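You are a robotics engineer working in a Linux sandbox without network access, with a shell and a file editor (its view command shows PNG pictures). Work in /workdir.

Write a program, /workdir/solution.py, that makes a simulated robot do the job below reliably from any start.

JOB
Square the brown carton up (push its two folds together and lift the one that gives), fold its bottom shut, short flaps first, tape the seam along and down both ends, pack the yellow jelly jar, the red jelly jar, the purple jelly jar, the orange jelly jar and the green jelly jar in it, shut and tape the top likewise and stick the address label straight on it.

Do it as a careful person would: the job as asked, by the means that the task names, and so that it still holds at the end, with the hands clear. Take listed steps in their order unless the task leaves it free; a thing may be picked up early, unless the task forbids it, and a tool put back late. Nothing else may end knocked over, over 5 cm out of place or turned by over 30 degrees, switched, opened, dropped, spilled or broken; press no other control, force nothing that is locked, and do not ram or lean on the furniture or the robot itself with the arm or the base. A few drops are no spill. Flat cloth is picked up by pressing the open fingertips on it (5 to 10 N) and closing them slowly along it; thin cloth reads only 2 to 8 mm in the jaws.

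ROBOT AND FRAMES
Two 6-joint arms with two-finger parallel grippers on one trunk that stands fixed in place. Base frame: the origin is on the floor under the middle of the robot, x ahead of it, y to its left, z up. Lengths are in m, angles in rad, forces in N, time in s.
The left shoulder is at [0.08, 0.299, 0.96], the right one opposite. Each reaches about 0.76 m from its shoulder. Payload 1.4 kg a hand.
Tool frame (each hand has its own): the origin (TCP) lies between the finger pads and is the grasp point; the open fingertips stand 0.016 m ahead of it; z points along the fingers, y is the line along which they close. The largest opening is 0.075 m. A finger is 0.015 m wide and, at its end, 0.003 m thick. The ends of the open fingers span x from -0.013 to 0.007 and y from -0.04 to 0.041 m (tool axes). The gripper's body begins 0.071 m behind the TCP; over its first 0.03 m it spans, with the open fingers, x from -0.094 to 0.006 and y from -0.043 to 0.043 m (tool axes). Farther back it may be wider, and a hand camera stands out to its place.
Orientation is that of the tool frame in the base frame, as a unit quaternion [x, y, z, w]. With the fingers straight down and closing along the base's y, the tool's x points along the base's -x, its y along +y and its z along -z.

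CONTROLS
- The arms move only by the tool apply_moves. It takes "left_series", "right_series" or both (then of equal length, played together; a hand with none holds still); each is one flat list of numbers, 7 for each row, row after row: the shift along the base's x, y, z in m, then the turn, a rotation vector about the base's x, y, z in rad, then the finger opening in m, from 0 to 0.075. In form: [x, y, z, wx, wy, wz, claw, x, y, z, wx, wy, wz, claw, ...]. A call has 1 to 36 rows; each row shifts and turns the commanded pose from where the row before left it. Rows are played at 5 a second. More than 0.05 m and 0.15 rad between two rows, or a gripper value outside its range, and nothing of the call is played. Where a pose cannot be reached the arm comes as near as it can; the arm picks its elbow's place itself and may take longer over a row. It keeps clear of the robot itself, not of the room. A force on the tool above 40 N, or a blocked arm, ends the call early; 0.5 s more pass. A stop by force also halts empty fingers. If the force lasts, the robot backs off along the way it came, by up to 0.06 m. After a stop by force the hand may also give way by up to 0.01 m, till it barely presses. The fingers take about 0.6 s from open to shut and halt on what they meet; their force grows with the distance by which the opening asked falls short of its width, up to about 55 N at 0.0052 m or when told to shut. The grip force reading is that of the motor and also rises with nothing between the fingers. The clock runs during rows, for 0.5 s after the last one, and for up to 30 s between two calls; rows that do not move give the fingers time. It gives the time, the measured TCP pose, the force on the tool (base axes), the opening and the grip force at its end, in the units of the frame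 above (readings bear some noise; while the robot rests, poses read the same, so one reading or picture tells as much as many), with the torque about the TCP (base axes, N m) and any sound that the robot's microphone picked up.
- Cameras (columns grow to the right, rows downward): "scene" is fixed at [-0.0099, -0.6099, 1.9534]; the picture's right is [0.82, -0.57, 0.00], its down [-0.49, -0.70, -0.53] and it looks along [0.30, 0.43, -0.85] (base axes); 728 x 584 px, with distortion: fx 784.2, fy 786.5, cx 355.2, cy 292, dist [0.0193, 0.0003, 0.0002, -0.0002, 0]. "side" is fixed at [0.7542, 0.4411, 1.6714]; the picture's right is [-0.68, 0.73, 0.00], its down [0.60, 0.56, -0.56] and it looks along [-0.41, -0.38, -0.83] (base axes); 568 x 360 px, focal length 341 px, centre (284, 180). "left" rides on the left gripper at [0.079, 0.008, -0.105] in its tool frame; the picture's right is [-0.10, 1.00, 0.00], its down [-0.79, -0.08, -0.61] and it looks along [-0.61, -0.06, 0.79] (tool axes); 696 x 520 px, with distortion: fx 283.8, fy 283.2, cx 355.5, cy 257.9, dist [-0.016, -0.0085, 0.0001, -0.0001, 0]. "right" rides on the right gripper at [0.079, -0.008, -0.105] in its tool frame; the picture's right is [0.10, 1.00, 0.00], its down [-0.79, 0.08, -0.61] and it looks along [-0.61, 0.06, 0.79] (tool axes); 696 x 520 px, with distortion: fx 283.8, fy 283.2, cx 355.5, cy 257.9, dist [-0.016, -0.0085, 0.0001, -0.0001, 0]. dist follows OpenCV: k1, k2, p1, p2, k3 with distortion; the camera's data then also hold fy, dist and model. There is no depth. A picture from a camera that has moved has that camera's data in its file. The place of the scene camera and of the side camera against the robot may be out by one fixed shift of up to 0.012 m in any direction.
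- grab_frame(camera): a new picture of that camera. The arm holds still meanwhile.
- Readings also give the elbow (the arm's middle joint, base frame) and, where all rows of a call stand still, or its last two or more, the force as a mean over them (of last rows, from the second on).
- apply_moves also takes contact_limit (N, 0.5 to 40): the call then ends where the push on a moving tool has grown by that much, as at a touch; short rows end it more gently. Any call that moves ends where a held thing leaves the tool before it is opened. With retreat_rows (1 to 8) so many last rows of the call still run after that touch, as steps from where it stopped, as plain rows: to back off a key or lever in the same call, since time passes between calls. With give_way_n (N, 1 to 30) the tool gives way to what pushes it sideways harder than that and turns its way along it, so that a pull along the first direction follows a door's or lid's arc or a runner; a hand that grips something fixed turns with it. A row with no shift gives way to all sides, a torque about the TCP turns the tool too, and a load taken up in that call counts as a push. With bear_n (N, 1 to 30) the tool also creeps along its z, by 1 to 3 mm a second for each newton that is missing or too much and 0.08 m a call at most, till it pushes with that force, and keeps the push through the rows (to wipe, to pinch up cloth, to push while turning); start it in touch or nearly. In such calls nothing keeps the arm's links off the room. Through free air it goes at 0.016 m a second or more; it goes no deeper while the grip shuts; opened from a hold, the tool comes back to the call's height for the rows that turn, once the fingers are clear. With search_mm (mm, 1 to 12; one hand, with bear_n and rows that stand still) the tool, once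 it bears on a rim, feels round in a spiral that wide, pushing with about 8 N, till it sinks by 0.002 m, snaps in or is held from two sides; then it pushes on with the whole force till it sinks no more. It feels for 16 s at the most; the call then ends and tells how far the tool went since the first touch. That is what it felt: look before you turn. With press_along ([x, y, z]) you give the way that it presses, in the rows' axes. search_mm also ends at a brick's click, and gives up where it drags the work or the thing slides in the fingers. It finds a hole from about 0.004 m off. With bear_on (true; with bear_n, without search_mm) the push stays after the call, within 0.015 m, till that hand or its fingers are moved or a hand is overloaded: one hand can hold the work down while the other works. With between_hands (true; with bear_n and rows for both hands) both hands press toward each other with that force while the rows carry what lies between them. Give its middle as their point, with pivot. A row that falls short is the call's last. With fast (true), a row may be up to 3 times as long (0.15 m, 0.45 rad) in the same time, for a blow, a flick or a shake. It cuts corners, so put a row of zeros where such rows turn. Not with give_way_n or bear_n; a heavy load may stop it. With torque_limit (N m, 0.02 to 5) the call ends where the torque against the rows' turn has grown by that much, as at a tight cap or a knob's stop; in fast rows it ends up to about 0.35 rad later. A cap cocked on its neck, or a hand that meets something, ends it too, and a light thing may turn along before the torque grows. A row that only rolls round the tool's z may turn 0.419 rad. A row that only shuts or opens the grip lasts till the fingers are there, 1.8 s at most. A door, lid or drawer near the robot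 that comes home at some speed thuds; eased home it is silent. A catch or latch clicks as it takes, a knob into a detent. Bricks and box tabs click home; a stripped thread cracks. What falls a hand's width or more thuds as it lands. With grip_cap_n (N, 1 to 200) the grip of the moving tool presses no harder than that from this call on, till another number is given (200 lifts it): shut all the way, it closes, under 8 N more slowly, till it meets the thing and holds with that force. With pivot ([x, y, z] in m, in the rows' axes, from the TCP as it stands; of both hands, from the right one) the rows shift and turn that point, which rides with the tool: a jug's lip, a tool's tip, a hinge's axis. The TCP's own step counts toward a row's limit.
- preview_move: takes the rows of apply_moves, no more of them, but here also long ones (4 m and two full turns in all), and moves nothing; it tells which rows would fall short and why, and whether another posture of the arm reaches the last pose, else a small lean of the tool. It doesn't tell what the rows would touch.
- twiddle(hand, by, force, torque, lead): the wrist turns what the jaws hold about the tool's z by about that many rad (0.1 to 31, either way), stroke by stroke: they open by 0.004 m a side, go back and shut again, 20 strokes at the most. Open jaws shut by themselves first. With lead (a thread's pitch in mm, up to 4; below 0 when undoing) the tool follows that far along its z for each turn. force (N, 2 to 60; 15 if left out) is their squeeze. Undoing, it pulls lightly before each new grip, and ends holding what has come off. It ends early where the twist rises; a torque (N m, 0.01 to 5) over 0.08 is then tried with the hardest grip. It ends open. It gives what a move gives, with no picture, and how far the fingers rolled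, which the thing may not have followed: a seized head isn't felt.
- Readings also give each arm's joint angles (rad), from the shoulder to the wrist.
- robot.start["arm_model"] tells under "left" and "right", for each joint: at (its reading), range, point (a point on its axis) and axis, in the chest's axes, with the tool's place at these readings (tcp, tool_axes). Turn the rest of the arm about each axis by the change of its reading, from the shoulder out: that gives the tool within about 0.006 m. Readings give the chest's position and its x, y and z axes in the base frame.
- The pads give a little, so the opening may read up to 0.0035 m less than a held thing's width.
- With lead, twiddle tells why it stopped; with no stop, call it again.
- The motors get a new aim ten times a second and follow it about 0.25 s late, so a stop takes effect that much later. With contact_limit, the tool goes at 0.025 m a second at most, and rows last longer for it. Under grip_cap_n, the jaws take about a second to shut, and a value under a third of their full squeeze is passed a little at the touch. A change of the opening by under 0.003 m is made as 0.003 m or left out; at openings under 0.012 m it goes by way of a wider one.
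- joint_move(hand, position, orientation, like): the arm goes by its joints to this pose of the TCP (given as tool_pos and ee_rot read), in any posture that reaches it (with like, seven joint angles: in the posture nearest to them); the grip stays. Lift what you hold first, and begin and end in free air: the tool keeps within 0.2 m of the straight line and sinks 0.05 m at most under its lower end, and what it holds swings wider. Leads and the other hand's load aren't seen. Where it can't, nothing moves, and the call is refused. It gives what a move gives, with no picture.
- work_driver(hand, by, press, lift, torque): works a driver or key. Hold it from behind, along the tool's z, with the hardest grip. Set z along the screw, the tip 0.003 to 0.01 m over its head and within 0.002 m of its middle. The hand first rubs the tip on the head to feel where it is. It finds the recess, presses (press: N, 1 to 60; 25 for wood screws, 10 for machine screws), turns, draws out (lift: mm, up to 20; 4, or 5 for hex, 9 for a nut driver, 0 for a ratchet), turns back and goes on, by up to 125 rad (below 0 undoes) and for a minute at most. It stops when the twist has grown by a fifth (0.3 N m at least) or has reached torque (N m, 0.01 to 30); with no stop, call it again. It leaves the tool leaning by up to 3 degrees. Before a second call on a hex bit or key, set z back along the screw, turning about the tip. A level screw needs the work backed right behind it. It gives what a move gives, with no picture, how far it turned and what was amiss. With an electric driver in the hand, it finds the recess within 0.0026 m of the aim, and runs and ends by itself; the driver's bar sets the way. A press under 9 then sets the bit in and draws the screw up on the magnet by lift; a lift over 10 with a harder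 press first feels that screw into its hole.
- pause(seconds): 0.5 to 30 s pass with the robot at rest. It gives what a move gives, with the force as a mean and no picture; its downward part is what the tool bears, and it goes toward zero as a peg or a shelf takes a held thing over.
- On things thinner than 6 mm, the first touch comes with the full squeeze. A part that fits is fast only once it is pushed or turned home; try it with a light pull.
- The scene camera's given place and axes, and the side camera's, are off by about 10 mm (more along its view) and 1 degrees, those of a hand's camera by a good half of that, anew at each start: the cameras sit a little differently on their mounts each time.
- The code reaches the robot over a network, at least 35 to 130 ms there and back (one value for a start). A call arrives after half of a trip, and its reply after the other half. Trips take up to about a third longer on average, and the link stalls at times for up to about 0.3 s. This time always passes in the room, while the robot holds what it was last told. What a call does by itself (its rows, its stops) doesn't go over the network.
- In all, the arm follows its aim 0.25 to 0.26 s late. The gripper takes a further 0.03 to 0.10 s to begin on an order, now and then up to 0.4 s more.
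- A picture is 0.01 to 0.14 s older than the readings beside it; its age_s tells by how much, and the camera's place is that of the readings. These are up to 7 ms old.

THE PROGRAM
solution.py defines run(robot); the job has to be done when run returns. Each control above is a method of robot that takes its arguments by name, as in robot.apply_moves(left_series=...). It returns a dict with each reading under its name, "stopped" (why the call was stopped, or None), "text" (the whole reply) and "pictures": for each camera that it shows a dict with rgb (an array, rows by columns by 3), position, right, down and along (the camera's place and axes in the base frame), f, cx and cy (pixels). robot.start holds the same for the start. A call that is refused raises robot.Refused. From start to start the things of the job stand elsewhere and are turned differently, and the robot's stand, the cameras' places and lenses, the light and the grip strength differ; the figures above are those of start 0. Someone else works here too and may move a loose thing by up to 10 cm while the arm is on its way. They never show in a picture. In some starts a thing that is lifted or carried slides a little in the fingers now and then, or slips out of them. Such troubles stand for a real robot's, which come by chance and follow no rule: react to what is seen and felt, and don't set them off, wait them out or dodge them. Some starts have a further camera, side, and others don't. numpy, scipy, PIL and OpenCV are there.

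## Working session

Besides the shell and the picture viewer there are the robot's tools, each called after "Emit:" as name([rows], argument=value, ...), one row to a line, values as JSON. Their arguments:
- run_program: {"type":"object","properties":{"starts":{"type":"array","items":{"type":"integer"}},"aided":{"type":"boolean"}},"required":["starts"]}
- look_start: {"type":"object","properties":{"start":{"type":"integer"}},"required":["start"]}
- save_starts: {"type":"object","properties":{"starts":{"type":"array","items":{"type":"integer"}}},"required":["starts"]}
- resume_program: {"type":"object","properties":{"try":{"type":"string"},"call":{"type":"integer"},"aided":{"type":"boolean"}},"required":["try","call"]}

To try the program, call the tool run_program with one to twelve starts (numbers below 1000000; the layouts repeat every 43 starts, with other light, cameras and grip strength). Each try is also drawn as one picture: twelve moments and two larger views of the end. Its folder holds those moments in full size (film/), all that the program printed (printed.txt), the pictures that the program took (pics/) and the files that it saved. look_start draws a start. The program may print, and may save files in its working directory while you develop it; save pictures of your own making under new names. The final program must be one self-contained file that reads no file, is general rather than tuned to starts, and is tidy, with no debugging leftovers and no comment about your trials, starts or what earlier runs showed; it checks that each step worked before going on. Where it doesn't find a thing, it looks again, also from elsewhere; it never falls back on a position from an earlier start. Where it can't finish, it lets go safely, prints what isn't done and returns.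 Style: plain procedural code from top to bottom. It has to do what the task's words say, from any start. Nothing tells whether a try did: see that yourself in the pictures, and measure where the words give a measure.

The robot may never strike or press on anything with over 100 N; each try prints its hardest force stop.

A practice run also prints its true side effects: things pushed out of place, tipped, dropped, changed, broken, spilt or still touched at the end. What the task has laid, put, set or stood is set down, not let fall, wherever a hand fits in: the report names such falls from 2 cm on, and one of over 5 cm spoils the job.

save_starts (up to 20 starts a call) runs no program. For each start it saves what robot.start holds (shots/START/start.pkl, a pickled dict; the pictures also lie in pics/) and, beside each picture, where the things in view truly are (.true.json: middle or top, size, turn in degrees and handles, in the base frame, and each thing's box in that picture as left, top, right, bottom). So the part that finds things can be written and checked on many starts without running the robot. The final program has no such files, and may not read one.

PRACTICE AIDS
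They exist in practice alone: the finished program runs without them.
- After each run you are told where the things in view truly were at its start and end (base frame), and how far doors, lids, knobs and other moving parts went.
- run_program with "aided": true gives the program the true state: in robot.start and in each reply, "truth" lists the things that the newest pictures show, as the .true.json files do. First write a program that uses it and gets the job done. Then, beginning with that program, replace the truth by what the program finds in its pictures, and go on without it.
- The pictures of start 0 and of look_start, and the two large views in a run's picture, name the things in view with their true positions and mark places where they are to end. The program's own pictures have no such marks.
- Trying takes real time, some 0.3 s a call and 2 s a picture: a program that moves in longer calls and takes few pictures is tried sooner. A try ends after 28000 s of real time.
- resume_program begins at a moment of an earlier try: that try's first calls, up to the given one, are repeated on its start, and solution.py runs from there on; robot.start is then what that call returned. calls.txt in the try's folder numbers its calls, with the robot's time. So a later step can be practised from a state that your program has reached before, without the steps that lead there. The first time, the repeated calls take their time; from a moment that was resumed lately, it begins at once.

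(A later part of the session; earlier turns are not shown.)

View /workdir/v/j.png

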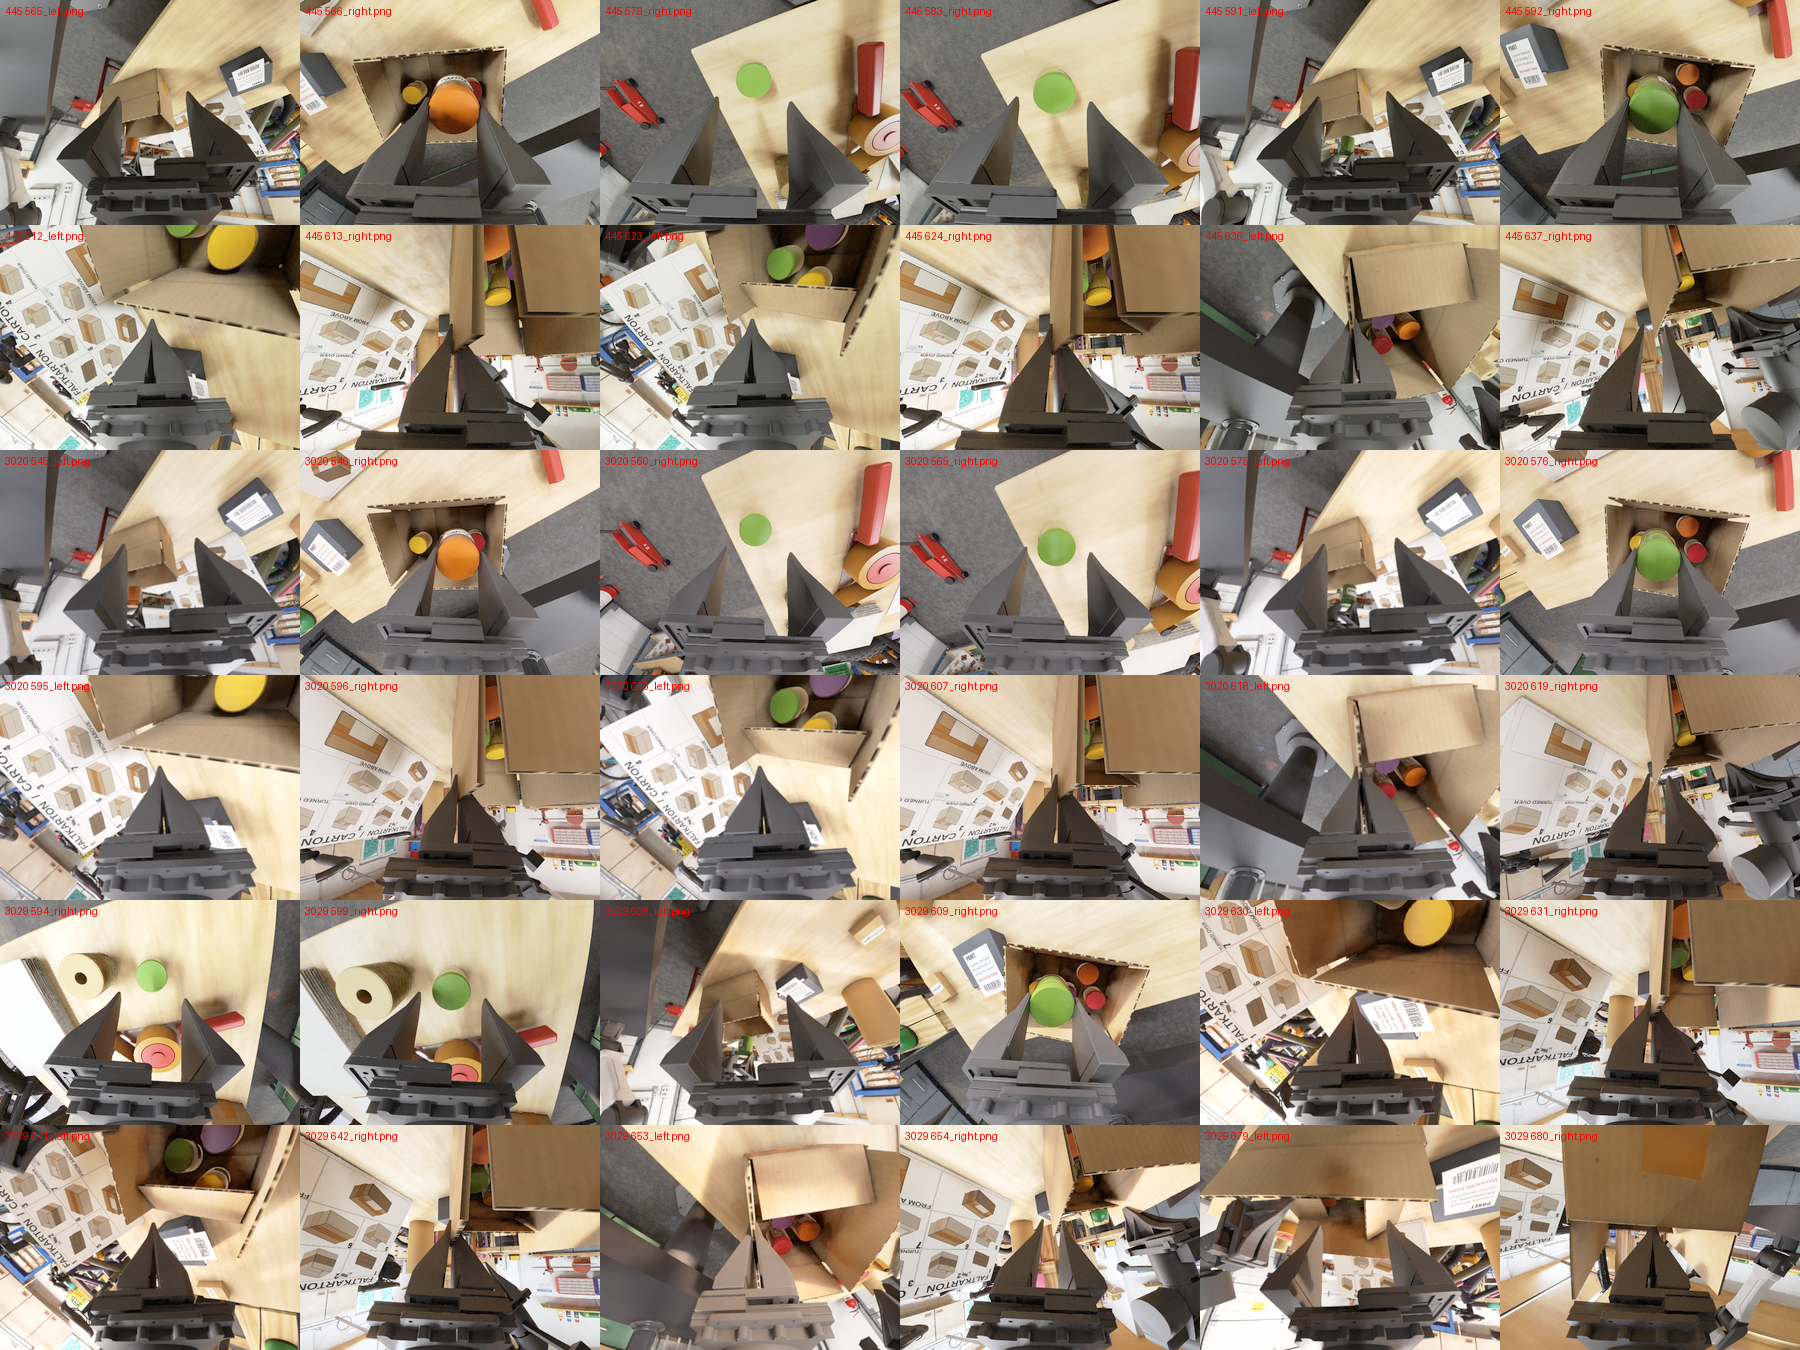

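View /workdir/v/p.png

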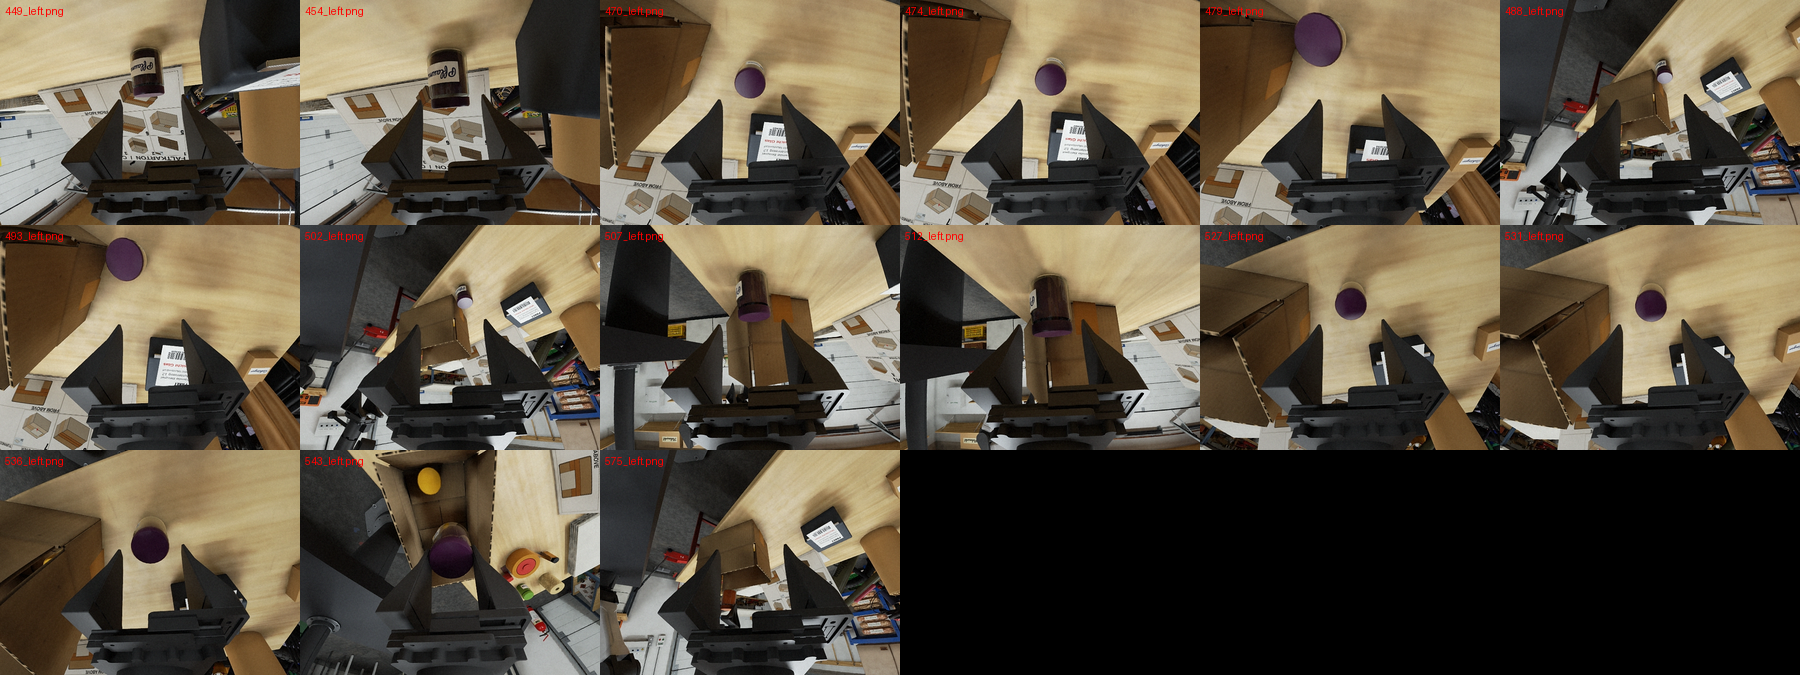

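```bash
cd /workdir && cmp solution.py runs/148_start3044/solution.py && echo "same as tested" && grep -nE "^(import|from) " solution.py && grep -cE "truth|note\(|imwrite|pickle|[^_.]open\(" solution.py; sed -n '/^def run/,$p' solution.py
```

```text
same as tested
5:from contextlib import suppress
6:from types import SimpleNamespace
8:import cv2
9:import numpy as np
10:from scipy import ndimage
11:from scipy.linalg import block_diag
12:from scipy.optimize import least_squares
13:from scipy.sparse import coo_matrix
14:from scipy.sparse.csgraph import connected_components
15:from scipy.spatial.distance import cdist
16:from scipy.spatial.transform import Rotation
0
def run_along(hand, w, *places):
    """Presses tape on the seam up to each of the places, steering against the roller's drift."""
    for along in places:
        p, R = S.aim[hand][:2]
        drift = np.clip((held_pose(hand)[0] - p - R @ S.grip[hand].p) @ S.box.axes[:, 1], -0.015, 0.015)
        roll(hand, roller(hand, along, TOP - 0.003, w - 0.7 * drift, (0, -TAPE_FORCE), 3), speed=0.03)


def lay_strip(hand, stop, closer, make_way=None):
    """Up the end wall, over the edge and along the seam to stop, where lifting the gun back cuts the tape; tells if it was laid in one piece.

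    The tape tears if the roller skips too much round the edge, so it can be told to press closer to it.
    """
    w = tape_end_wall(hand, closer)
    if w is None:
        return False
    roll(hand, *[roller(hand, *place, w) for place in ((0.128, 0.012), (0.116, 0.029), (0.094, 0.029))], speed=0.05)
    settle(hand, most=3)
    roll(hand, roller(hand, 0.094 + CREEP[hand] + closer, TOP - 0.008, w), speed=0.05)
    run_along(hand, w / 2, 0.094, 0.076)
    if make_way:
        make_way()
    torn, S.heard = "snap" in S.heard, ""
    run_along(hand, w / 2, *np.linspace(0.076, stop, 4)[1:])
    laid, torn = "rip" in S.heard, torn or "snap" in S.heard
    S.tape_holds |= laid
    roll(hand, roller(hand, stop, TOP - 0.003, w / 2, (0, -2), 12), roller(hand, stop, TOP + 0.015, w / 2, lean=16), speed=0.03)
    roll(hand, roller(hand, stop + 0.02, 0.06, lean=14), roller(hand, stop + 0.05, 0.12, lean=12), speed=0.08)
    return laid and not torn


def hover(hand):
    travel(hand, roller(hand, 0.16, 0.0))
    move(hand, roller(hand, 0.15, -LEG), speed=0.1)


def steady(u):
    """The right hand's open fingertips, on both sides of the seam, keep the carton in place."""
    move(RIGHT, at(u, 0, 0.014, STEADYING, 0.04), at(u, 0, 0.001, STEADYING, 0.04), speed=0.06)
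    push_with(RIGHT, -HOLDING_FORCE * EZ)


def lift_off(hand, by=0.06):
    ease(hand)
    shift(hand, by * EZ, speed=0.08)


def push_carton(hand, place, inward, R, claw, middle, yaw):
    """The fingertips push the shut carton at a place on a wall, and keep to it on the way to the new pose."""
    def pusher(share, off, up=0.0, press=0):
        base = frame(*blend(start, (middle, rot_z(rad(yaw))), share))
        return on(base, place - (0.004 + off) * inward + up * EZ, R, claw, press * inward)

    start = S.box.middle, S.box.axes
    travel(hand, pusher(0, 0.02, 0.04))
    move(hand, pusher(0, 0.012), pusher(0, 0), *[pusher(share, 0, 0, 2) for share in np.linspace(0.15, 1, 6)], speed=0.04)
    move(hand, pusher(1, 0.015), pusher(1, 0.02, 0.08), speed=0.08)
    expect(x=middle[0], y=middle[1], yaw=yaw)
    rest(hand)
    see_carton(0.012, 6)


def push_back(hand, place, inward, R, slack):
    """Pushes the carton straight toward the working place if it lies more than slack short of it."""
    way = S.box.axes @ inward
    short = (WORKING_PLACES[0][:2] - S.box.middle[:2]) @ way[:2]
    if short > slack and S.box.stance == STANDING and S.box.yaw > -135:
        push_carton(hand, place, inward, R, 0.06, S.box.middle + (short - 0.01) * way, S.box.yaw)


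def push_away():
    push_back(LEFT, vec(0, -HALF_WIDTH - CARD, -0.055), EY, pointing(90, 40), 0.025)


def push_to_the_left():
    push_back(RIGHT, vec(HALF_LENGTH + CARD, 0, -0.04), -EX, STEADYING, 0.04)


def make_room():
    """Pushes the carton to the right if the feeder leaves the gun no room at its left end."""
    for _ in range(2):
        if room_for(placed(GUN_NOSE, *gun_on_seam(LEFT, 0.15, -LEG))) < 0.01 and S.box.middle[1] > -0.05:
            rest(RIGHT)
            push_carton(LEFT, vec(-HALF_LENGTH - CARD, -0.055, -0.018), EX, ACROSS_FLAT, 0.0, S.box.middle + (0.005, -0.055, 0), S.box.yaw)


def tape_right_half():
    """The left hand holds the flaps down meanwhile."""
    take_gun()
    for closer in (0, 0.004):
        hover(RIGHT)
        see_carton(0.003, 1)
        see_gun(RIGHT)
        if lay_strip(RIGHT, 0.012, closer):
            return
    raise Trouble("the tape was not laid in one piece")


def tape_left_half():
    """The left hand lays a strip from its end till it overlaps the first one; the right hand keeps the carton in place."""
    def make_way():
        lift_off(RIGHT, 0.014)
        steady(0.088)

    if not S.grip[LEFT]:
        make_room()
        if not S.grip[RIGHT]:
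            take_gun()
        hand_over(RIGHT)
    for closer in (0, 0.003):
        hover(LEFT)
        travel(RIGHT, at(0.025, 0, 0.05, STEADYING, 0.04))
        see_carton(0.005, 2)
        see_gun(LEFT)
        steady(0.025)
        whole = lay_strip(LEFT, -0.048, closer, make_way)
        lift_off(RIGHT)
        if whole:
            return
    raise Trouble("the tape was not laid in one piece")


def look_from(hand, u, w, z, R):
    travel(hand, at(u, w, z, R, WIDE))
    view = look(hand)
    rest(hand)
    return view


def tape_missing(hand):
    """Whether a place on this hand's half of the seam, or on its end wall, has neither more colour nor more gloss than the card beside it."""
    places = [(u, CARD + 0.001) for u in np.arange(0, 0.101, 0.02)] + [(HALF_LENGTH + CARD + 0.002, -z) for z in (0.012, 0.03)]
    slant = 1 / np.tan(rad(S.box.skew))
    points = np.array([[(END[hand] * u + slant * w, w, z) for w in (-0.045, -0.01, 0.01, 0.045)] for u, z in places]) @ S.box.axes.T + S.box.middle
    most = np.full(len(places), np.nan)
    for view in [look_from(hand, *END_VIEW[hand]), *S.views]:
        pixels, shown = project(view, points)
        shown &= ~hidden(points.reshape(-1, 3), view["place"], S.box.boxes).reshape(shown.shape)
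        colours = sample(view["smooth"], pixels) + 1
        vivid, bright = (x[:, 1:3].mean(1) - x[:, ::3].mean(1) for x in (1 - colours.min(2) / colours.max(2), np.log(colours.max(2))))
        clear = shown.all(1) & (np.linalg.norm(pixels[:, 0] - pixels[:, 3], axis=1) > 25)
        most = np.fmax(most, np.where(clear, abs(vivid) + bright.clip(0), np.nan))
    return (most < 0.06).any()


# ---------------------------------------------------------------- turning the carton over

SQUEEZE, PIVOT, LYING_PLACES = 7, vec(0, -0.04, -0.005), [(0.435, 0), (0.43, -0.02), (0.425, -0.04)]
# The carton's pitch, the share of its way, and the gap under it.
TIPPING = [(0, 0, 0.008), (15, 0.2, 0.012), (30, 0.5, 0.012), (45, 0.8, 0.012), (60, 1, 0.012), (75, 1, 0.012), (90, 1, 0.01), (90, 1, -0.002)]


def squeezing(centre, yaw, pitch=0.0, gap=0.0, press=0.0):
    """Both hands' fingertips on the end walls of a carton that is placed like this, near the wall that is to come on top."""
    waypoints = {}
    for hand, lean, aslant, spin in ((LEFT, 60 + pitch / 8, 34, 30), (RIGHT, 42 + pitch / 3, 40, 300)):
        out, along = END[hand] * EX, vec(0, np.sin(rad(lean)), -np.cos(rad(lean)))
        R = tool_axes(along * np.cos(rad(aslant)) - out * np.sin(rad(aslant)), -out) @ rot_z(rad(spin))
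        base = frame(centre, rot_z(rad(yaw)) @ rot_x(-rad(pitch)))
        waypoints[hand] = on(base, out * (HALF_LENGTH + CARD + 0.003 + gap) + PIVOT, R, 0.0, -press * out)
    return waypoints


def tip_over():
    """Lifts the carton between both hands and lays it down with its open end toward the robot; its own weight turns it that way too."""
    def way_to(goal):
        for pitch, share, height in TIPPING:
            depth = (WALL / 2 + FLAP) * np.cos(rad(pitch)) + (HALF_WIDTH + CARD) * np.sin(rad(pitch))
            yield vec(*(centre + share * (goal - centre))[:2], S.table + depth + height), yaw + share * (-90 - yaw), pitch

    def room(goal):
        tipped = [(place, rot_z(rad(yaw)) @ rot_x(-rad(pitch))) for place, yaw, pitch in way_to(goal) if pitch > 20]
        return room_on_way([frame(place + axes[:, 2] * WALL / 2, axes) for place, axes in tipped])

    for hand, waypoint in squeezing(body(S.box) + 0.03 * EZ, S.box.yaw, 0, 0.04).items():
        travel(hand, waypoint)
    see_carton(0.005, 2)
    centre, yaw = body(S.box), S.box.yaw
    together(squeezing(centre, yaw, 0, 0.02), speed=0.1)
    settle(*HANDS)
    together(squeezing(centre, yaw), *[squeezing(centre, yaw, 0, 0, SQUEEZE)] * 2, speed=0.04)
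    goal, _ = choose([vec(x, y, S.table + HALF_WIDTH + CARD) for x, y in LYING_PLACES], room, 0.015)
    together(*[squeezing(*step, 0, SQUEEZE) for step in way_to(goal)], speed=0.05)
    together(*[squeezing(goal + up * EZ, -90, 90, gap) for up, gap in ((0, 0), (0, 0.02), (0.05, 0.04))], speed=0.05)
    S.box = carton(goal[0] - WALL / 2, goal[1], S.table, -90, 90, [0] * 4, LYING, 90)
    rest(*HANDS)
    see_carton(0.012, 6)


# ---------------------------------------------------------------- the jars

# For each hand, the places in the carton that it can fill: u, w, and the hand's heading and tilt there.
SLOTS = {LEFT: [(-0.075, -0.014, 0, -12), (0.075, -0.014, 180, -12), (0.0, -0.016, 0, -6)],
         RIGHT: [(0.039, 0.042, -100, -12), (-0.039, 0.042, -90, -12), (0.0, -0.042, 75, -12)]}
PACKING_TILT, RIGHTING, FLOOR, TIGHT = -12, (0, -30), 2 * CARD, -0.5


def jar_grip(p, heading, tilt, claw=0.07):
    """From above the fingers hold the lid; from the side they reach farther round the jar."""
    R, height, short = pointing(heading, tilt), np.interp(tilt, (20, 60), (0.057, 0.047)), np.interp(tilt, (15, 45), (0.008, 0))
    return p + height * EZ - short * R[:, 2] + 0.003 * R[:, 0], R, claw, NO_PUSH


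def jar_heading(hand, name, p, tilt, packing=False):
    """The hand's heading for a jar that stands at p, and how well it fits, now or when the carton stands ready for packing."""
    outward = np.degrees(np.arctan2(*(p - ARM_BASE[hand])[1::-1]))
    boxes = thing_boxes(name) + (upright(WORKING_PLACES[0]).boxes if packing and S.box.stance == LYING else S.box.boxes)
    return choose([outward + a * s for a in (0, 20, 40, 60, 75, 90, 100, 108) for s in (1, -1)],
                  lambda heading: spare(hand, [jar_grip(p, heading, tilt)], boxes, back=0.05), 0.7)


def holds_jar(hand):
    return holds(hand, 0.04, 0.068)


def check_jar(hand):
    if not holds_jar(hand):
        raise Trouble(f"the {hand} hand has no hold of the jar")


def take_jar(hand, name, tilt):
    def grip_on(jar):
        heading, fit = jar_heading(hand, name, jar.p, tilt)
        if fit < TIGHT:
            raise Trouble(f"the {name} jar cannot be gripped")
        return jar_grip(jar.p, heading, tilt)

    goal = approach(hand, name, grip_on, 0.07)
    move(hand, backed(goal, 0.03), speed=0.1)
    settle(hand, within=0.003)
    if S.attempt < 3 and has_moved(name, hand):
        raise Trouble(f"the {name} jar is no longer between the fingers")
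    move(hand, goal, speed=0.06)
    if miss(hand)[:3] @ goal[1][:, 2] > 0.012:
        raise Trouble(f"something keeps the fingers from the {name} jar")
    settle(hand)
    close(hand)
    check_jar(hand)
    place, p, axes = where(hand)[0], S.things[name].p, goal[1] @ pointing(0, tilt).T
    hold(hand, name, p + axes[:, 1] * (axes[:, 1] @ (place - p)), axes)
    move(hand, *[bring(hand, held_pose(hand)[0] + z * EZ, axes) for z in (0.02, 0.06, 0.1)], speed=0.12)
    check_jar(hand)


def carry_jar(hand, p, R):
    travel(hand, bring(hand, p, R))
    check_jar(hand)


def put_jar(hand, p, R):
    carry_jar(hand, p + 0.1 * EZ, R)
    set_down(hand, p, R, min(opening(hand) + 0.022, WIDE))
    move(hand, backed(S.aim[hand], 0.07), speed=0.1)


def stand_jar(hand, spot):
    """Sets the jar down on the table."""
    tilt = np.degrees(np.arctan2(S.grip[hand].R[2, 0], -S.grip[hand].R[2, 2]))
    put_jar(hand, spot, rot_z(rad(jar_heading(hand, S.grip[hand].name, spot, tilt)[0])))


def hands_for(name):
    return sorted(HANDS, key=lambda hand: -SIDE[hand] * S.things[name].p[1])


def in_the_way(p):
    """Whether a jar there hinders opening the carton or turning it over."""
    if S.box.under > 45:
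        return False
    swept = [box for skew in (2, OVERBEND) for box in lying(ground(S.box), skew).boxes]
    return (p[0] < 0.58 and -0.23 < p[1] < 0.3) or (p[0] < 0.61 and abs(p[1]) < 0.2) or room_round(p, swept) < 0.03


def room_round(p, boxes):
    return gaps(balls((*p + 0.03 * EZ, JAR_RADIUS)), boxes)[0]


def fetching(hand, name, packing=False):
    """The hand's tilt for taking the jar from where it stands, and how well it fits."""
    return choose(range(0, 60, 4), lambda tilt: jar_heading(hand, name, S.things[name].p, tilt, packing)[1], 0.7)


def free_spots(hand, name):
    """Places on the hand's side where the jar would be out of the way, roomy and near ones first."""
    def room(spot):
        return min(room_round(spot, thing_boxes(name) + S.box.boxes), room_round(spot, thing_boxes(*set(S.things) - {GUN})) - 0.03)

    spots = [vec(x, y * SIDE[hand], S.table) for x in (0.37, 0.395, 0.42, 0.445, 0.47) for y in np.arange(S.reach[hand], 0.2, -0.02)]
    return sorted((s for s in spots if room(s) > 0.015 and not in_the_way(s)),
                  key=lambda s: 0.1 * np.linalg.norm(s - S.things[name].p) - min(room(s), 0.05))


def parking(hand, name):
    """The hand's tilt for moving the jar, a spot for it, and how well both fit."""
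    tilt, fit = fetching(hand, name)
    spot, fit_there = choose(free_spots(hand, name) * int(fit > TIGHT),
                             lambda s: min(jar_heading(hand, name, s, tilt)[1], jar_heading(hand, name, s, PACKING_TILT, True)[1]), 0.7)
    return tilt, spot, min(fit, fit_there)


def park_jar(name):
    """Stands the jar where it is out of the way and can be gripped for packing."""
    hand, fit = choose(hands_for(name), lambda h: parking(h, name)[2], 0.5)
    if fit < TIGHT:
        raise Trouble(f"the {name} jar cannot be moved")
    tilt, spot, _ = parking(hand, name)
    take_jar(hand, name, tilt)
    stand_jar(hand, spot)
    rest(hand)


def side_grip(p, R, turned, tilt):
    """Round a fallen jar, with the hand heading toward its lid or foot; or from end to end, if it is turned across."""
    axes = R @ pointing(turned, tilt)
    return p + R @ (0.013 * (turned % 180 == 0), 0, 0.002) + 0.003 * axes[:, 0], axes, WIDE, NO_PUSH


def move_fallen_jar(hand, fallen, grip, p, R):
    goal = approach(hand, fallen, lambda jar: side_grip(jar.p, jar.R, *grip), 0.07)
    move(hand, backed(goal, 0.03), goal, speed=0.06)
    settle(hand)
    close(hand)
    check_jar(hand)
    jar, closing = S.things[fallen], goal[1][:, 1]
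    hold(hand, fallen, jar.p + closing * (closing @ (where(hand)[0] - jar.p)), jar.R)
    shift(hand, 0.1 * EZ, speed=0.12)
    put_jar(hand, p, R)


def right_jar(name):
    """Stands a fallen jar up at a free spot; if the grip for that does not fit where it lies, it is first laid there."""
    def fit(hand, p, R, grip):
        return spare(hand, [side_grip(p, R, *grip)], thing_boxes(fallen) + S.box.boxes, back=0.05)

    def laid(spot, yaw):
        return spot + JAR_RADIUS * EZ, rot_z(rad(yaw))

    def stood(spot, yaw):
        return spot + JAR_HEIGHT / 2 * EZ, rot_z(rad(yaw)) @ rot_y(-np.pi / 2)

    def best_yaw(spot, posed, *grips):
        return choose(range(0, 360, 15), lambda yaw: min(fit(hand, *posed(spot, yaw), g) for g in grips), 0.7)

    fallen, jar = FALLEN[name], S.things[FALLEN[name]]
    options = [(hand, (turned + across, tilt)) for across in (0, 90) for tilt in (RIGHTING[1], 0, -15, 15, 30, 45)
               for hand in hands_for(fallen) for turned in (0, 180)]
    (hand, grip), here = choose(options, lambda option: fit(option[0], jar.p, jar.R, option[1]), 0.5)
    spot, there = choose(free_spots(hand, fallen), lambda s: min(best_yaw(s, stood, RIGHTING)[1], best_yaw(s, laid, grip, RIGHTING)[1]), 0.5)
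    if min(here, there) < TIGHT:
        raise Trouble(f"the {name} jar has fallen over where it cannot be gripped")
    if grip != RIGHTING:
        move_fallen_jar(hand, fallen, grip, *laid(spot, best_yaw(spot, laid, grip, RIGHTING)[0]))
    move_fallen_jar(hand, fallen, RIGHTING, *stood(spot, best_yaw(spot, stood, RIGHTING)[0]))
    del S.things[fallen]
    S.things[name] = thing(name, spot, np.eye(3))
    rest(hand)


def packing_hand(name):
    """The hand that can grip the jar for packing and has a slot left, or None."""
    for hand in hands_for(name):
        if len(S.packed[hand]) < 3 and jar_heading(hand, name, S.things[name].p, PACKING_TILT)[1] > 0.5:
            return hand
    return None


def clear_the_way():
    """Moves the jars that are in the carton's way, or would be out of reach behind it."""
    for name in JARS:
        if name not in S.things:
            seek(name)
    for name in sorted(JARS, key=lambda n: S.things[n].p[0]):
        if in_the_way(S.things[name].p) or all(fetching(hand, name, True)[1] < 0.5 for hand in hands_for(name)):
            park_jar(name)


def pack_jar(name):
    """Lowers the jar into its slot: nearer the middle at first, and leaning till the gripper's back has passed the flaps' edges."""
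    def over_slot(height, inward, lean=0):
        place = vec(u, w, height - WALL - CARD) - inward * unit((u, 2 * w, 0))
        return S.box.middle + S.box.axes @ place, S.box.axes @ rot_z(rad(heading)) @ rot_y(-rad(lean))

    if name not in S.things:
        seek(name)
    if not packing_hand(name):
        park_jar(name)
    hand = packing_hand(name)
    if not hand:
        raise Trouble(f"no hand can grip the {name} jar for packing")
    u, w, heading, tilt = SLOTS[hand][len(S.packed[hand])]
    take_jar(hand, name, tilt)
    carry_jar(hand, *over_slot(0.2, 0.02))
    see_carton(0.005, 2)
    way = [reachable(hand, bring(hand, *over_slot(*step))) for step in ((0.2, 0.02), (0.15, 0.02), (0.11, 0.01, 6), (0.075, 0.004, 6), (0.05, 0.002))]
    for stretch in (way[:2], way[2:4], way[4:]):
        move(hand, *stretch, speed=0.08)
        settle(hand, within=0.003, most=3)
        if not holds_jar(hand) or np.linalg.norm(miss(hand)[:3]) > 0.012:
            raise Trouble(f"the {name} jar does not go in")
    set_down(hand, *over_slot(FLOOR, 0), 0.056)
    S.packed[hand].append(name)
    del S.things[name]
    move(hand, *[(p, R, 0.056, NO_PUSH) for p, R, _, _ in way[::-1][:-1]], speed=0.12)
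    rest(hand)


# ---------------------------------------------------------------- the label

LABEL_YAW, LABEL_LANE, FAR_END, FREE_LENGTH, ASIDE = -166, -0.027, -0.057, 0.1, 0.4
LABEL_PLACE = 0.49, -0.04, -160


def turn_for_label():
    """Pushes the near wall by its left end, so that the carton turns till the left hand can lay the label along it."""
    see_carton(0.005, 2)
    for _ in range(3):
        pivot = S.box.middle + 0.085 * S.box.axes[:, 0]
        if S.box.yaw > LABEL_YAW + 9:
            middle = pivot + rot_z(rad(LABEL_YAW - S.box.yaw)) @ (S.box.middle - pivot)
            push_carton(LEFT, vec(-0.085, -HALF_WIDTH - CARD, -0.03), EY, ACROSS_FLAT, 0.0, middle, LABEL_YAW)


def choose_label_slant():
    """The left hand holds the label at a slant if it can't lay it down straight otherwise."""
    for S.label_slant in range(0, 21, 4):
        if min(reserve(LEFT, *laying(slope)[:2]) for slope in (34, 6)) > 0.08:
            return


def make_room_for_label():
    """Pushes the carton to the right while the left hand would meet it on taking the label."""
    choose_label_slant()
    for _ in range(3):
        room = gaps(pose_balls(LEFT, label_grip(S.things[LABEL])), S.box.boxes).min()
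        if room < 0.008:
            middle = S.box.middle + min(0.022 - room, 0.04) * S.box.axes[:, 1]
            push_carton(LEFT, vec(-0.01, -HALF_WIDTH - CARD, -0.04), EY, pointing(90, 30), 0.06, middle, S.box.yaw)
            choose_label_slant()


def still_on_feeder(label):
    return agreement([look(camera) for camera in CAMERAS], outline_at(label.p, label.R, [LABEL_EDGES], [FEEDER]), 3) > 0.5


def seen_on_carton(views):
    spots = S.box.middle + (patch(-0.045, 0.045, -0.03, 0.03) + (0, LABEL_LANE, CARD)) @ S.box.axes.T
    return any(colour_layer([view], spots[None], "white").mean() > 0.35 for view in views)


def pinching(heading, tilt):
    return pointing(heading, tilt, -90) @ rot_y(-rad(S.label_slant))


def label_grip(label):
    """Open jaws over and under the end that stands out from the feeder."""
    def at_tilt(tilt):
        return on(frame(label.p, label.R), (0.014 - LABEL_HALF[0], 0, 0), pinching(0, tilt), 0.03)

    return at_tilt(choose((62, 56, 68, 50), lambda tilt: spare(LEFT, [at_tilt(tilt)], back=0.08))[0])


def take_label():
    rest(RIGHT, aside=ASIDE)
    goal = approach(LEFT, LABEL, label_grip, 0.08)
    label = S.things[LABEL]
    move(LEFT, (goal[0] - 0.03 * label.R[:, 0], *goal[1:]), speed=0.06)
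    settle(LEFT)
    move(LEFT, goal, speed=0.04)
    settle(LEFT)
    close(LEFT)
    move(LEFT, *[pose(LEFT, goal[0] + label.R @ by) for by in ((-0.01, 0, 0.015), (-0.03, 0, 0.055), (-0.05, 0, 0.115))], speed=0.035)
    hold(LEFT, LABEL, *where(LEFT))
    S.things["feeder"] = label
    travel(LEFT, laying(34, 0.05))
    if still_on_feeder(label):
        unhold(LEFT)
        S.things[LABEL] = S.things.pop("feeder")
        raise Trouble("the label stayed on the feeder")


def laying(slope, up=0.0):
    """The left hand, which holds the label at this slope with its far end on the carton."""
    a = rad(slope)
    return at(FAR_END + FREE_LENGTH * np.cos(a), LABEL_LANE, 0.004 + up + FREE_LENGTH * np.sin(a), pinching(180, 68))


def press_label():
    """The right fingertips come down on the label's far end and wipe on to its middle."""
    R, _ = choose([pointing(h, t, r) for t in (35, 25, 45) for h in (230, 215, 245) for r in (0, 90, -90)],
                  lambda R: spare(RIGHT, [at(FAR_END + s, LABEL_LANE, z, R) for s, z in ((0.02, 0.04), (0.05, 0.006))], (), other_arm(RIGHT)))
    travel(RIGHT, at(FAR_END + 0.015, LABEL_LANE, 0.046, R))
    settle(RIGHT)
    move(RIGHT, wiping(0.015, 0), wiping(0.015, 6), wiping(0.05, 6), wiping(0.05, 11), speed=0.04)


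def wiping(along, press, up=0.0):
    return at(FAR_END + along, LABEL_LANE, 0.006 + up, S.box.axes.T @ S.aim[RIGHT][1], 0.0, (0, 0, -press))


def lay_label():
    """The left hand lays the label down from its far end; the right one holds it there while the left draws off."""
    rest(RIGHT, aside=ASIDE)
    see_carton(0.004, 1)
    travel(LEFT, laying(34, 0.03), speed=0.1)
    settle(LEFT)
    move(LEFT, *[laying(slope) for slope in (34, 25, 15, 6)], speed=0.04)
    settle(LEFT)
    press_label()
    unhold(LEFT)
    S.label_on = True
    move(LEFT, *[pose(LEFT, claw=0.012)] * 3)
    back, place = S.box.axes[:, 0], S.aim[LEFT][0]
    move(LEFT, pose(LEFT, place + 0.035 * back), pose(LEFT, place + 0.04 * back + 0.04 * EZ), speed=0.03)
    shift(LEFT, vec(0, 0.1, 0.04))
    rest(LEFT)


def wipe_label():
    """The right fingertips wipe lightly to the label's near end, then press that half down firmly."""
    if not busy(RIGHT):
        press_label()
    move(RIGHT, wiping(0.05, 5), wiping(0.108, 5), speed=0.04)
    for along in (0.08, 0.106):
        lift_off(RIGHT, 0.012)
        move(RIGHT, wiping(along, 0, 0.012), wiping(along, 0), *[wiping(along, 11)] * 3, speed=0.06)
    lift_off(RIGHT)
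    rest(RIGHT)
    view = look_from(LEFT, -0.02, -0.02, 0.08, pointing(120, 25))
    see_carton(0.005, 2)
    if not seen_on_carton([view, *S.views]):
        S.label_on = False
        raise Trouble("the label is not on the carton")


# ---------------------------------------------------------------- after a trouble

def back_off(hand):
    """Takes the hand off the work; it lets go of all but a thing that it carries."""
    if S.grip[hand] and not (holds_gun(hand) or holds_jar(hand) or S.grip[hand].name == LABEL):
        S.things[S.grip[hand].name] = S.taken_from[S.grip[hand].name]
        unhold(hand)
    ease(hand)
    if not S.grip[hand] and holds(hand, -1, 1):
        move(hand, *[pose(hand, claw=opening(hand) + 0.015)] * 3)
    p, R = where(hand)
    inside = S.box and S.box.stance == STANDING and (abs(tip_in(S.box, hand)[:2]) < (HALF_LENGTH, HALF_WIDTH)).all()
    if inside or S.grip[hand]:
        shift(hand, max(0.08, S.box.middle[2] + 0.13 - p[2]) * EZ, speed=0.08)
    else:
        shift(hand, 0.06 * unit(EZ - 2 * R[:, 2]), speed=0.08)


def put_back(hand):
    if S.grip[hand].name == GUN:
        put_gun_back()
    elif S.grip[hand].name in JARS:
        stand_jar(hand, S.taken_from[S.grip[hand].name].p)
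    elif S.grip[hand].name != LABEL:
        put_jar(hand, S.taken_from[S.grip[hand].name].p, S.taken_from[S.grip[hand].name].R)


def withdraw():
    """Empties the hands and takes them out of the way, as far as that can be done."""
    for hand in HANDS:
        with suppress(Trouble):
            back_off(hand)
    for hand in sorted(HANDS, key=lambda h: bool(S.grip[h])):
        with suppress(Trouble):
            if S.grip[hand]:
                put_back(hand)
            rest(hand)


def short_flaps_covered():
    return S.box.flaps[NEAR_FLAP] > 15 or S.box.flaps[FAR_FLAP] > 22


def see_carton_anew():
    """Bent flaps that no tape holds have sprung half way up, but the short ones may be wedged, or lie under the long ones."""
    loose = S.box.stance == STANDING and not S.tape_holds
    if loose:
        expect(flaps=S.bent * (0.55, 0.55, 0.5, 0.5))
    see_carton(0.015, 6, 8 * (S.box.skew > 10), (10 + S.bent * (0.11, 0.11, 0.02, 0.02)) * loose)
    if loose and short_flaps_covered():
        expect(flaps=[86, 86, *S.box.flaps[2:]])
        see_carton(0.005, 2, 2, (0, 0, 4, 4))


def persist(step, *arguments):
    """Does a step; after a trouble it takes the hands away, looks at the carton again and tries anew."""
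    for S.attempt in range(7):
        try:
            if S.attempt and S.box:
                see_carton_anew()
            return step(*arguments)
        except (Trouble, ValueError) as trouble:
            print(f"{step.__name__.replace('_', ' ')}: {trouble}")
            withdraw()
    raise Trouble("a step failed again and again")


# ---------------------------------------------------------------- the job

def square_carton():
    if S.box.stance == LYING:
        clear_the_way()
        clear_gun_away()
    if S.box.skew < 25:
        open_up()
    if S.box.stance == LYING:
        stand_up()


def fold_short_flaps():
    lean = S.box.flaps[FAR_FLAP]
    hold_far_flap(False)
    if S.box.skew < 80:
        square_up()
    else:
        travel(LEFT, before_flap(LEFT_FLAP, *LEFT_TOUCH))
        see_carton(0.005, 2)
    bend_left_flap()
    draw_into_place()
    change_holding_hand(lean)
    fold_right_flap()
    straddle_short_flaps()


def fold_shut():
    """Goes on from wherever the flaps stand."""
    if not S.tape_holds:
        covered = short_flaps_covered()
        draw_into_place(covered)
        if not covered:
            fold_short_flaps()
        elif S.box.flaps[NEAR_FLAP] < 15:
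            press_short_flaps()
        if S.box.flaps[NEAR_FLAP] < 35:
            bend_long_flaps()
        else:
            fold_near_flap()
        shut_far_flap()
        unfold(LEFT, NEAR_FLAP, *NEAR_TOUCH)
    shut_near_flap()


def shut_and_tape():
    if RIGHT in S.untaped:
        put_gun_back()
        fold_shut()
        tape_right_half()
        S.untaped.remove(RIGHT)
        lift_off(LEFT)
        rest(LEFT)
    if LEFT in S.untaped:
        tape_left_half()
        S.untaped.remove(LEFT)
        rest(RIGHT)
    put_gun_back()
    rest(RIGHT)
    expect(flaps=[90] * 4)
    see_carton(0.005, 2, 2)
    S.untaped = {hand for hand in HANDS if tape_missing(hand)}
    if S.untaped:
        raise Trouble("the tape does not cover the seam")


def turn_over():
    if S.box.under < 45:
        push_away()
        tip_over()
    if S.box.stance == LYING:
        stand_up()
        let_go_of_flap(RIGHT)
    if S.box.under < 45:
        raise Trouble("the carton is still upside down")
    S.untaped, S.tape_holds, S.bent = set(HANDS), False, np.zeros(4)
    expect(flaps=[0] * 4, skew=90)
    rest(RIGHT)


def stick_label():
    if not (S.grip[LEFT] or S.label_on):
        if S.attempt:
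            S.things.pop("feeder", None)
            seek(LABEL)
        push_away()
        push_to_the_left()
        turn_for_label()
        make_room_for_label()
        take_label()
    if not S.label_on:
        lay_label()
    wipe_label()


STEPS = [("finding the things", survey), ("squaring the carton up", square_carton), ("shutting and taping the bottom", shut_and_tape),
         ("turning the carton over", turn_over), *[(f"packing the {name} jar", pack_jar, name) for name in JARS],
         ("shutting and taping the top", shut_and_tape), ("sticking the label on", stick_label)]


def run(robot):
    begin(robot)
    for done, (title, *step) in enumerate(STEPS):
        try:
            persist(*step)
        except Trouble:
            print("Not done: " + ", ".join(title for title, *_ in STEPS[done:]))
            return
    print("The carton is packed, taped and labelled.")
```

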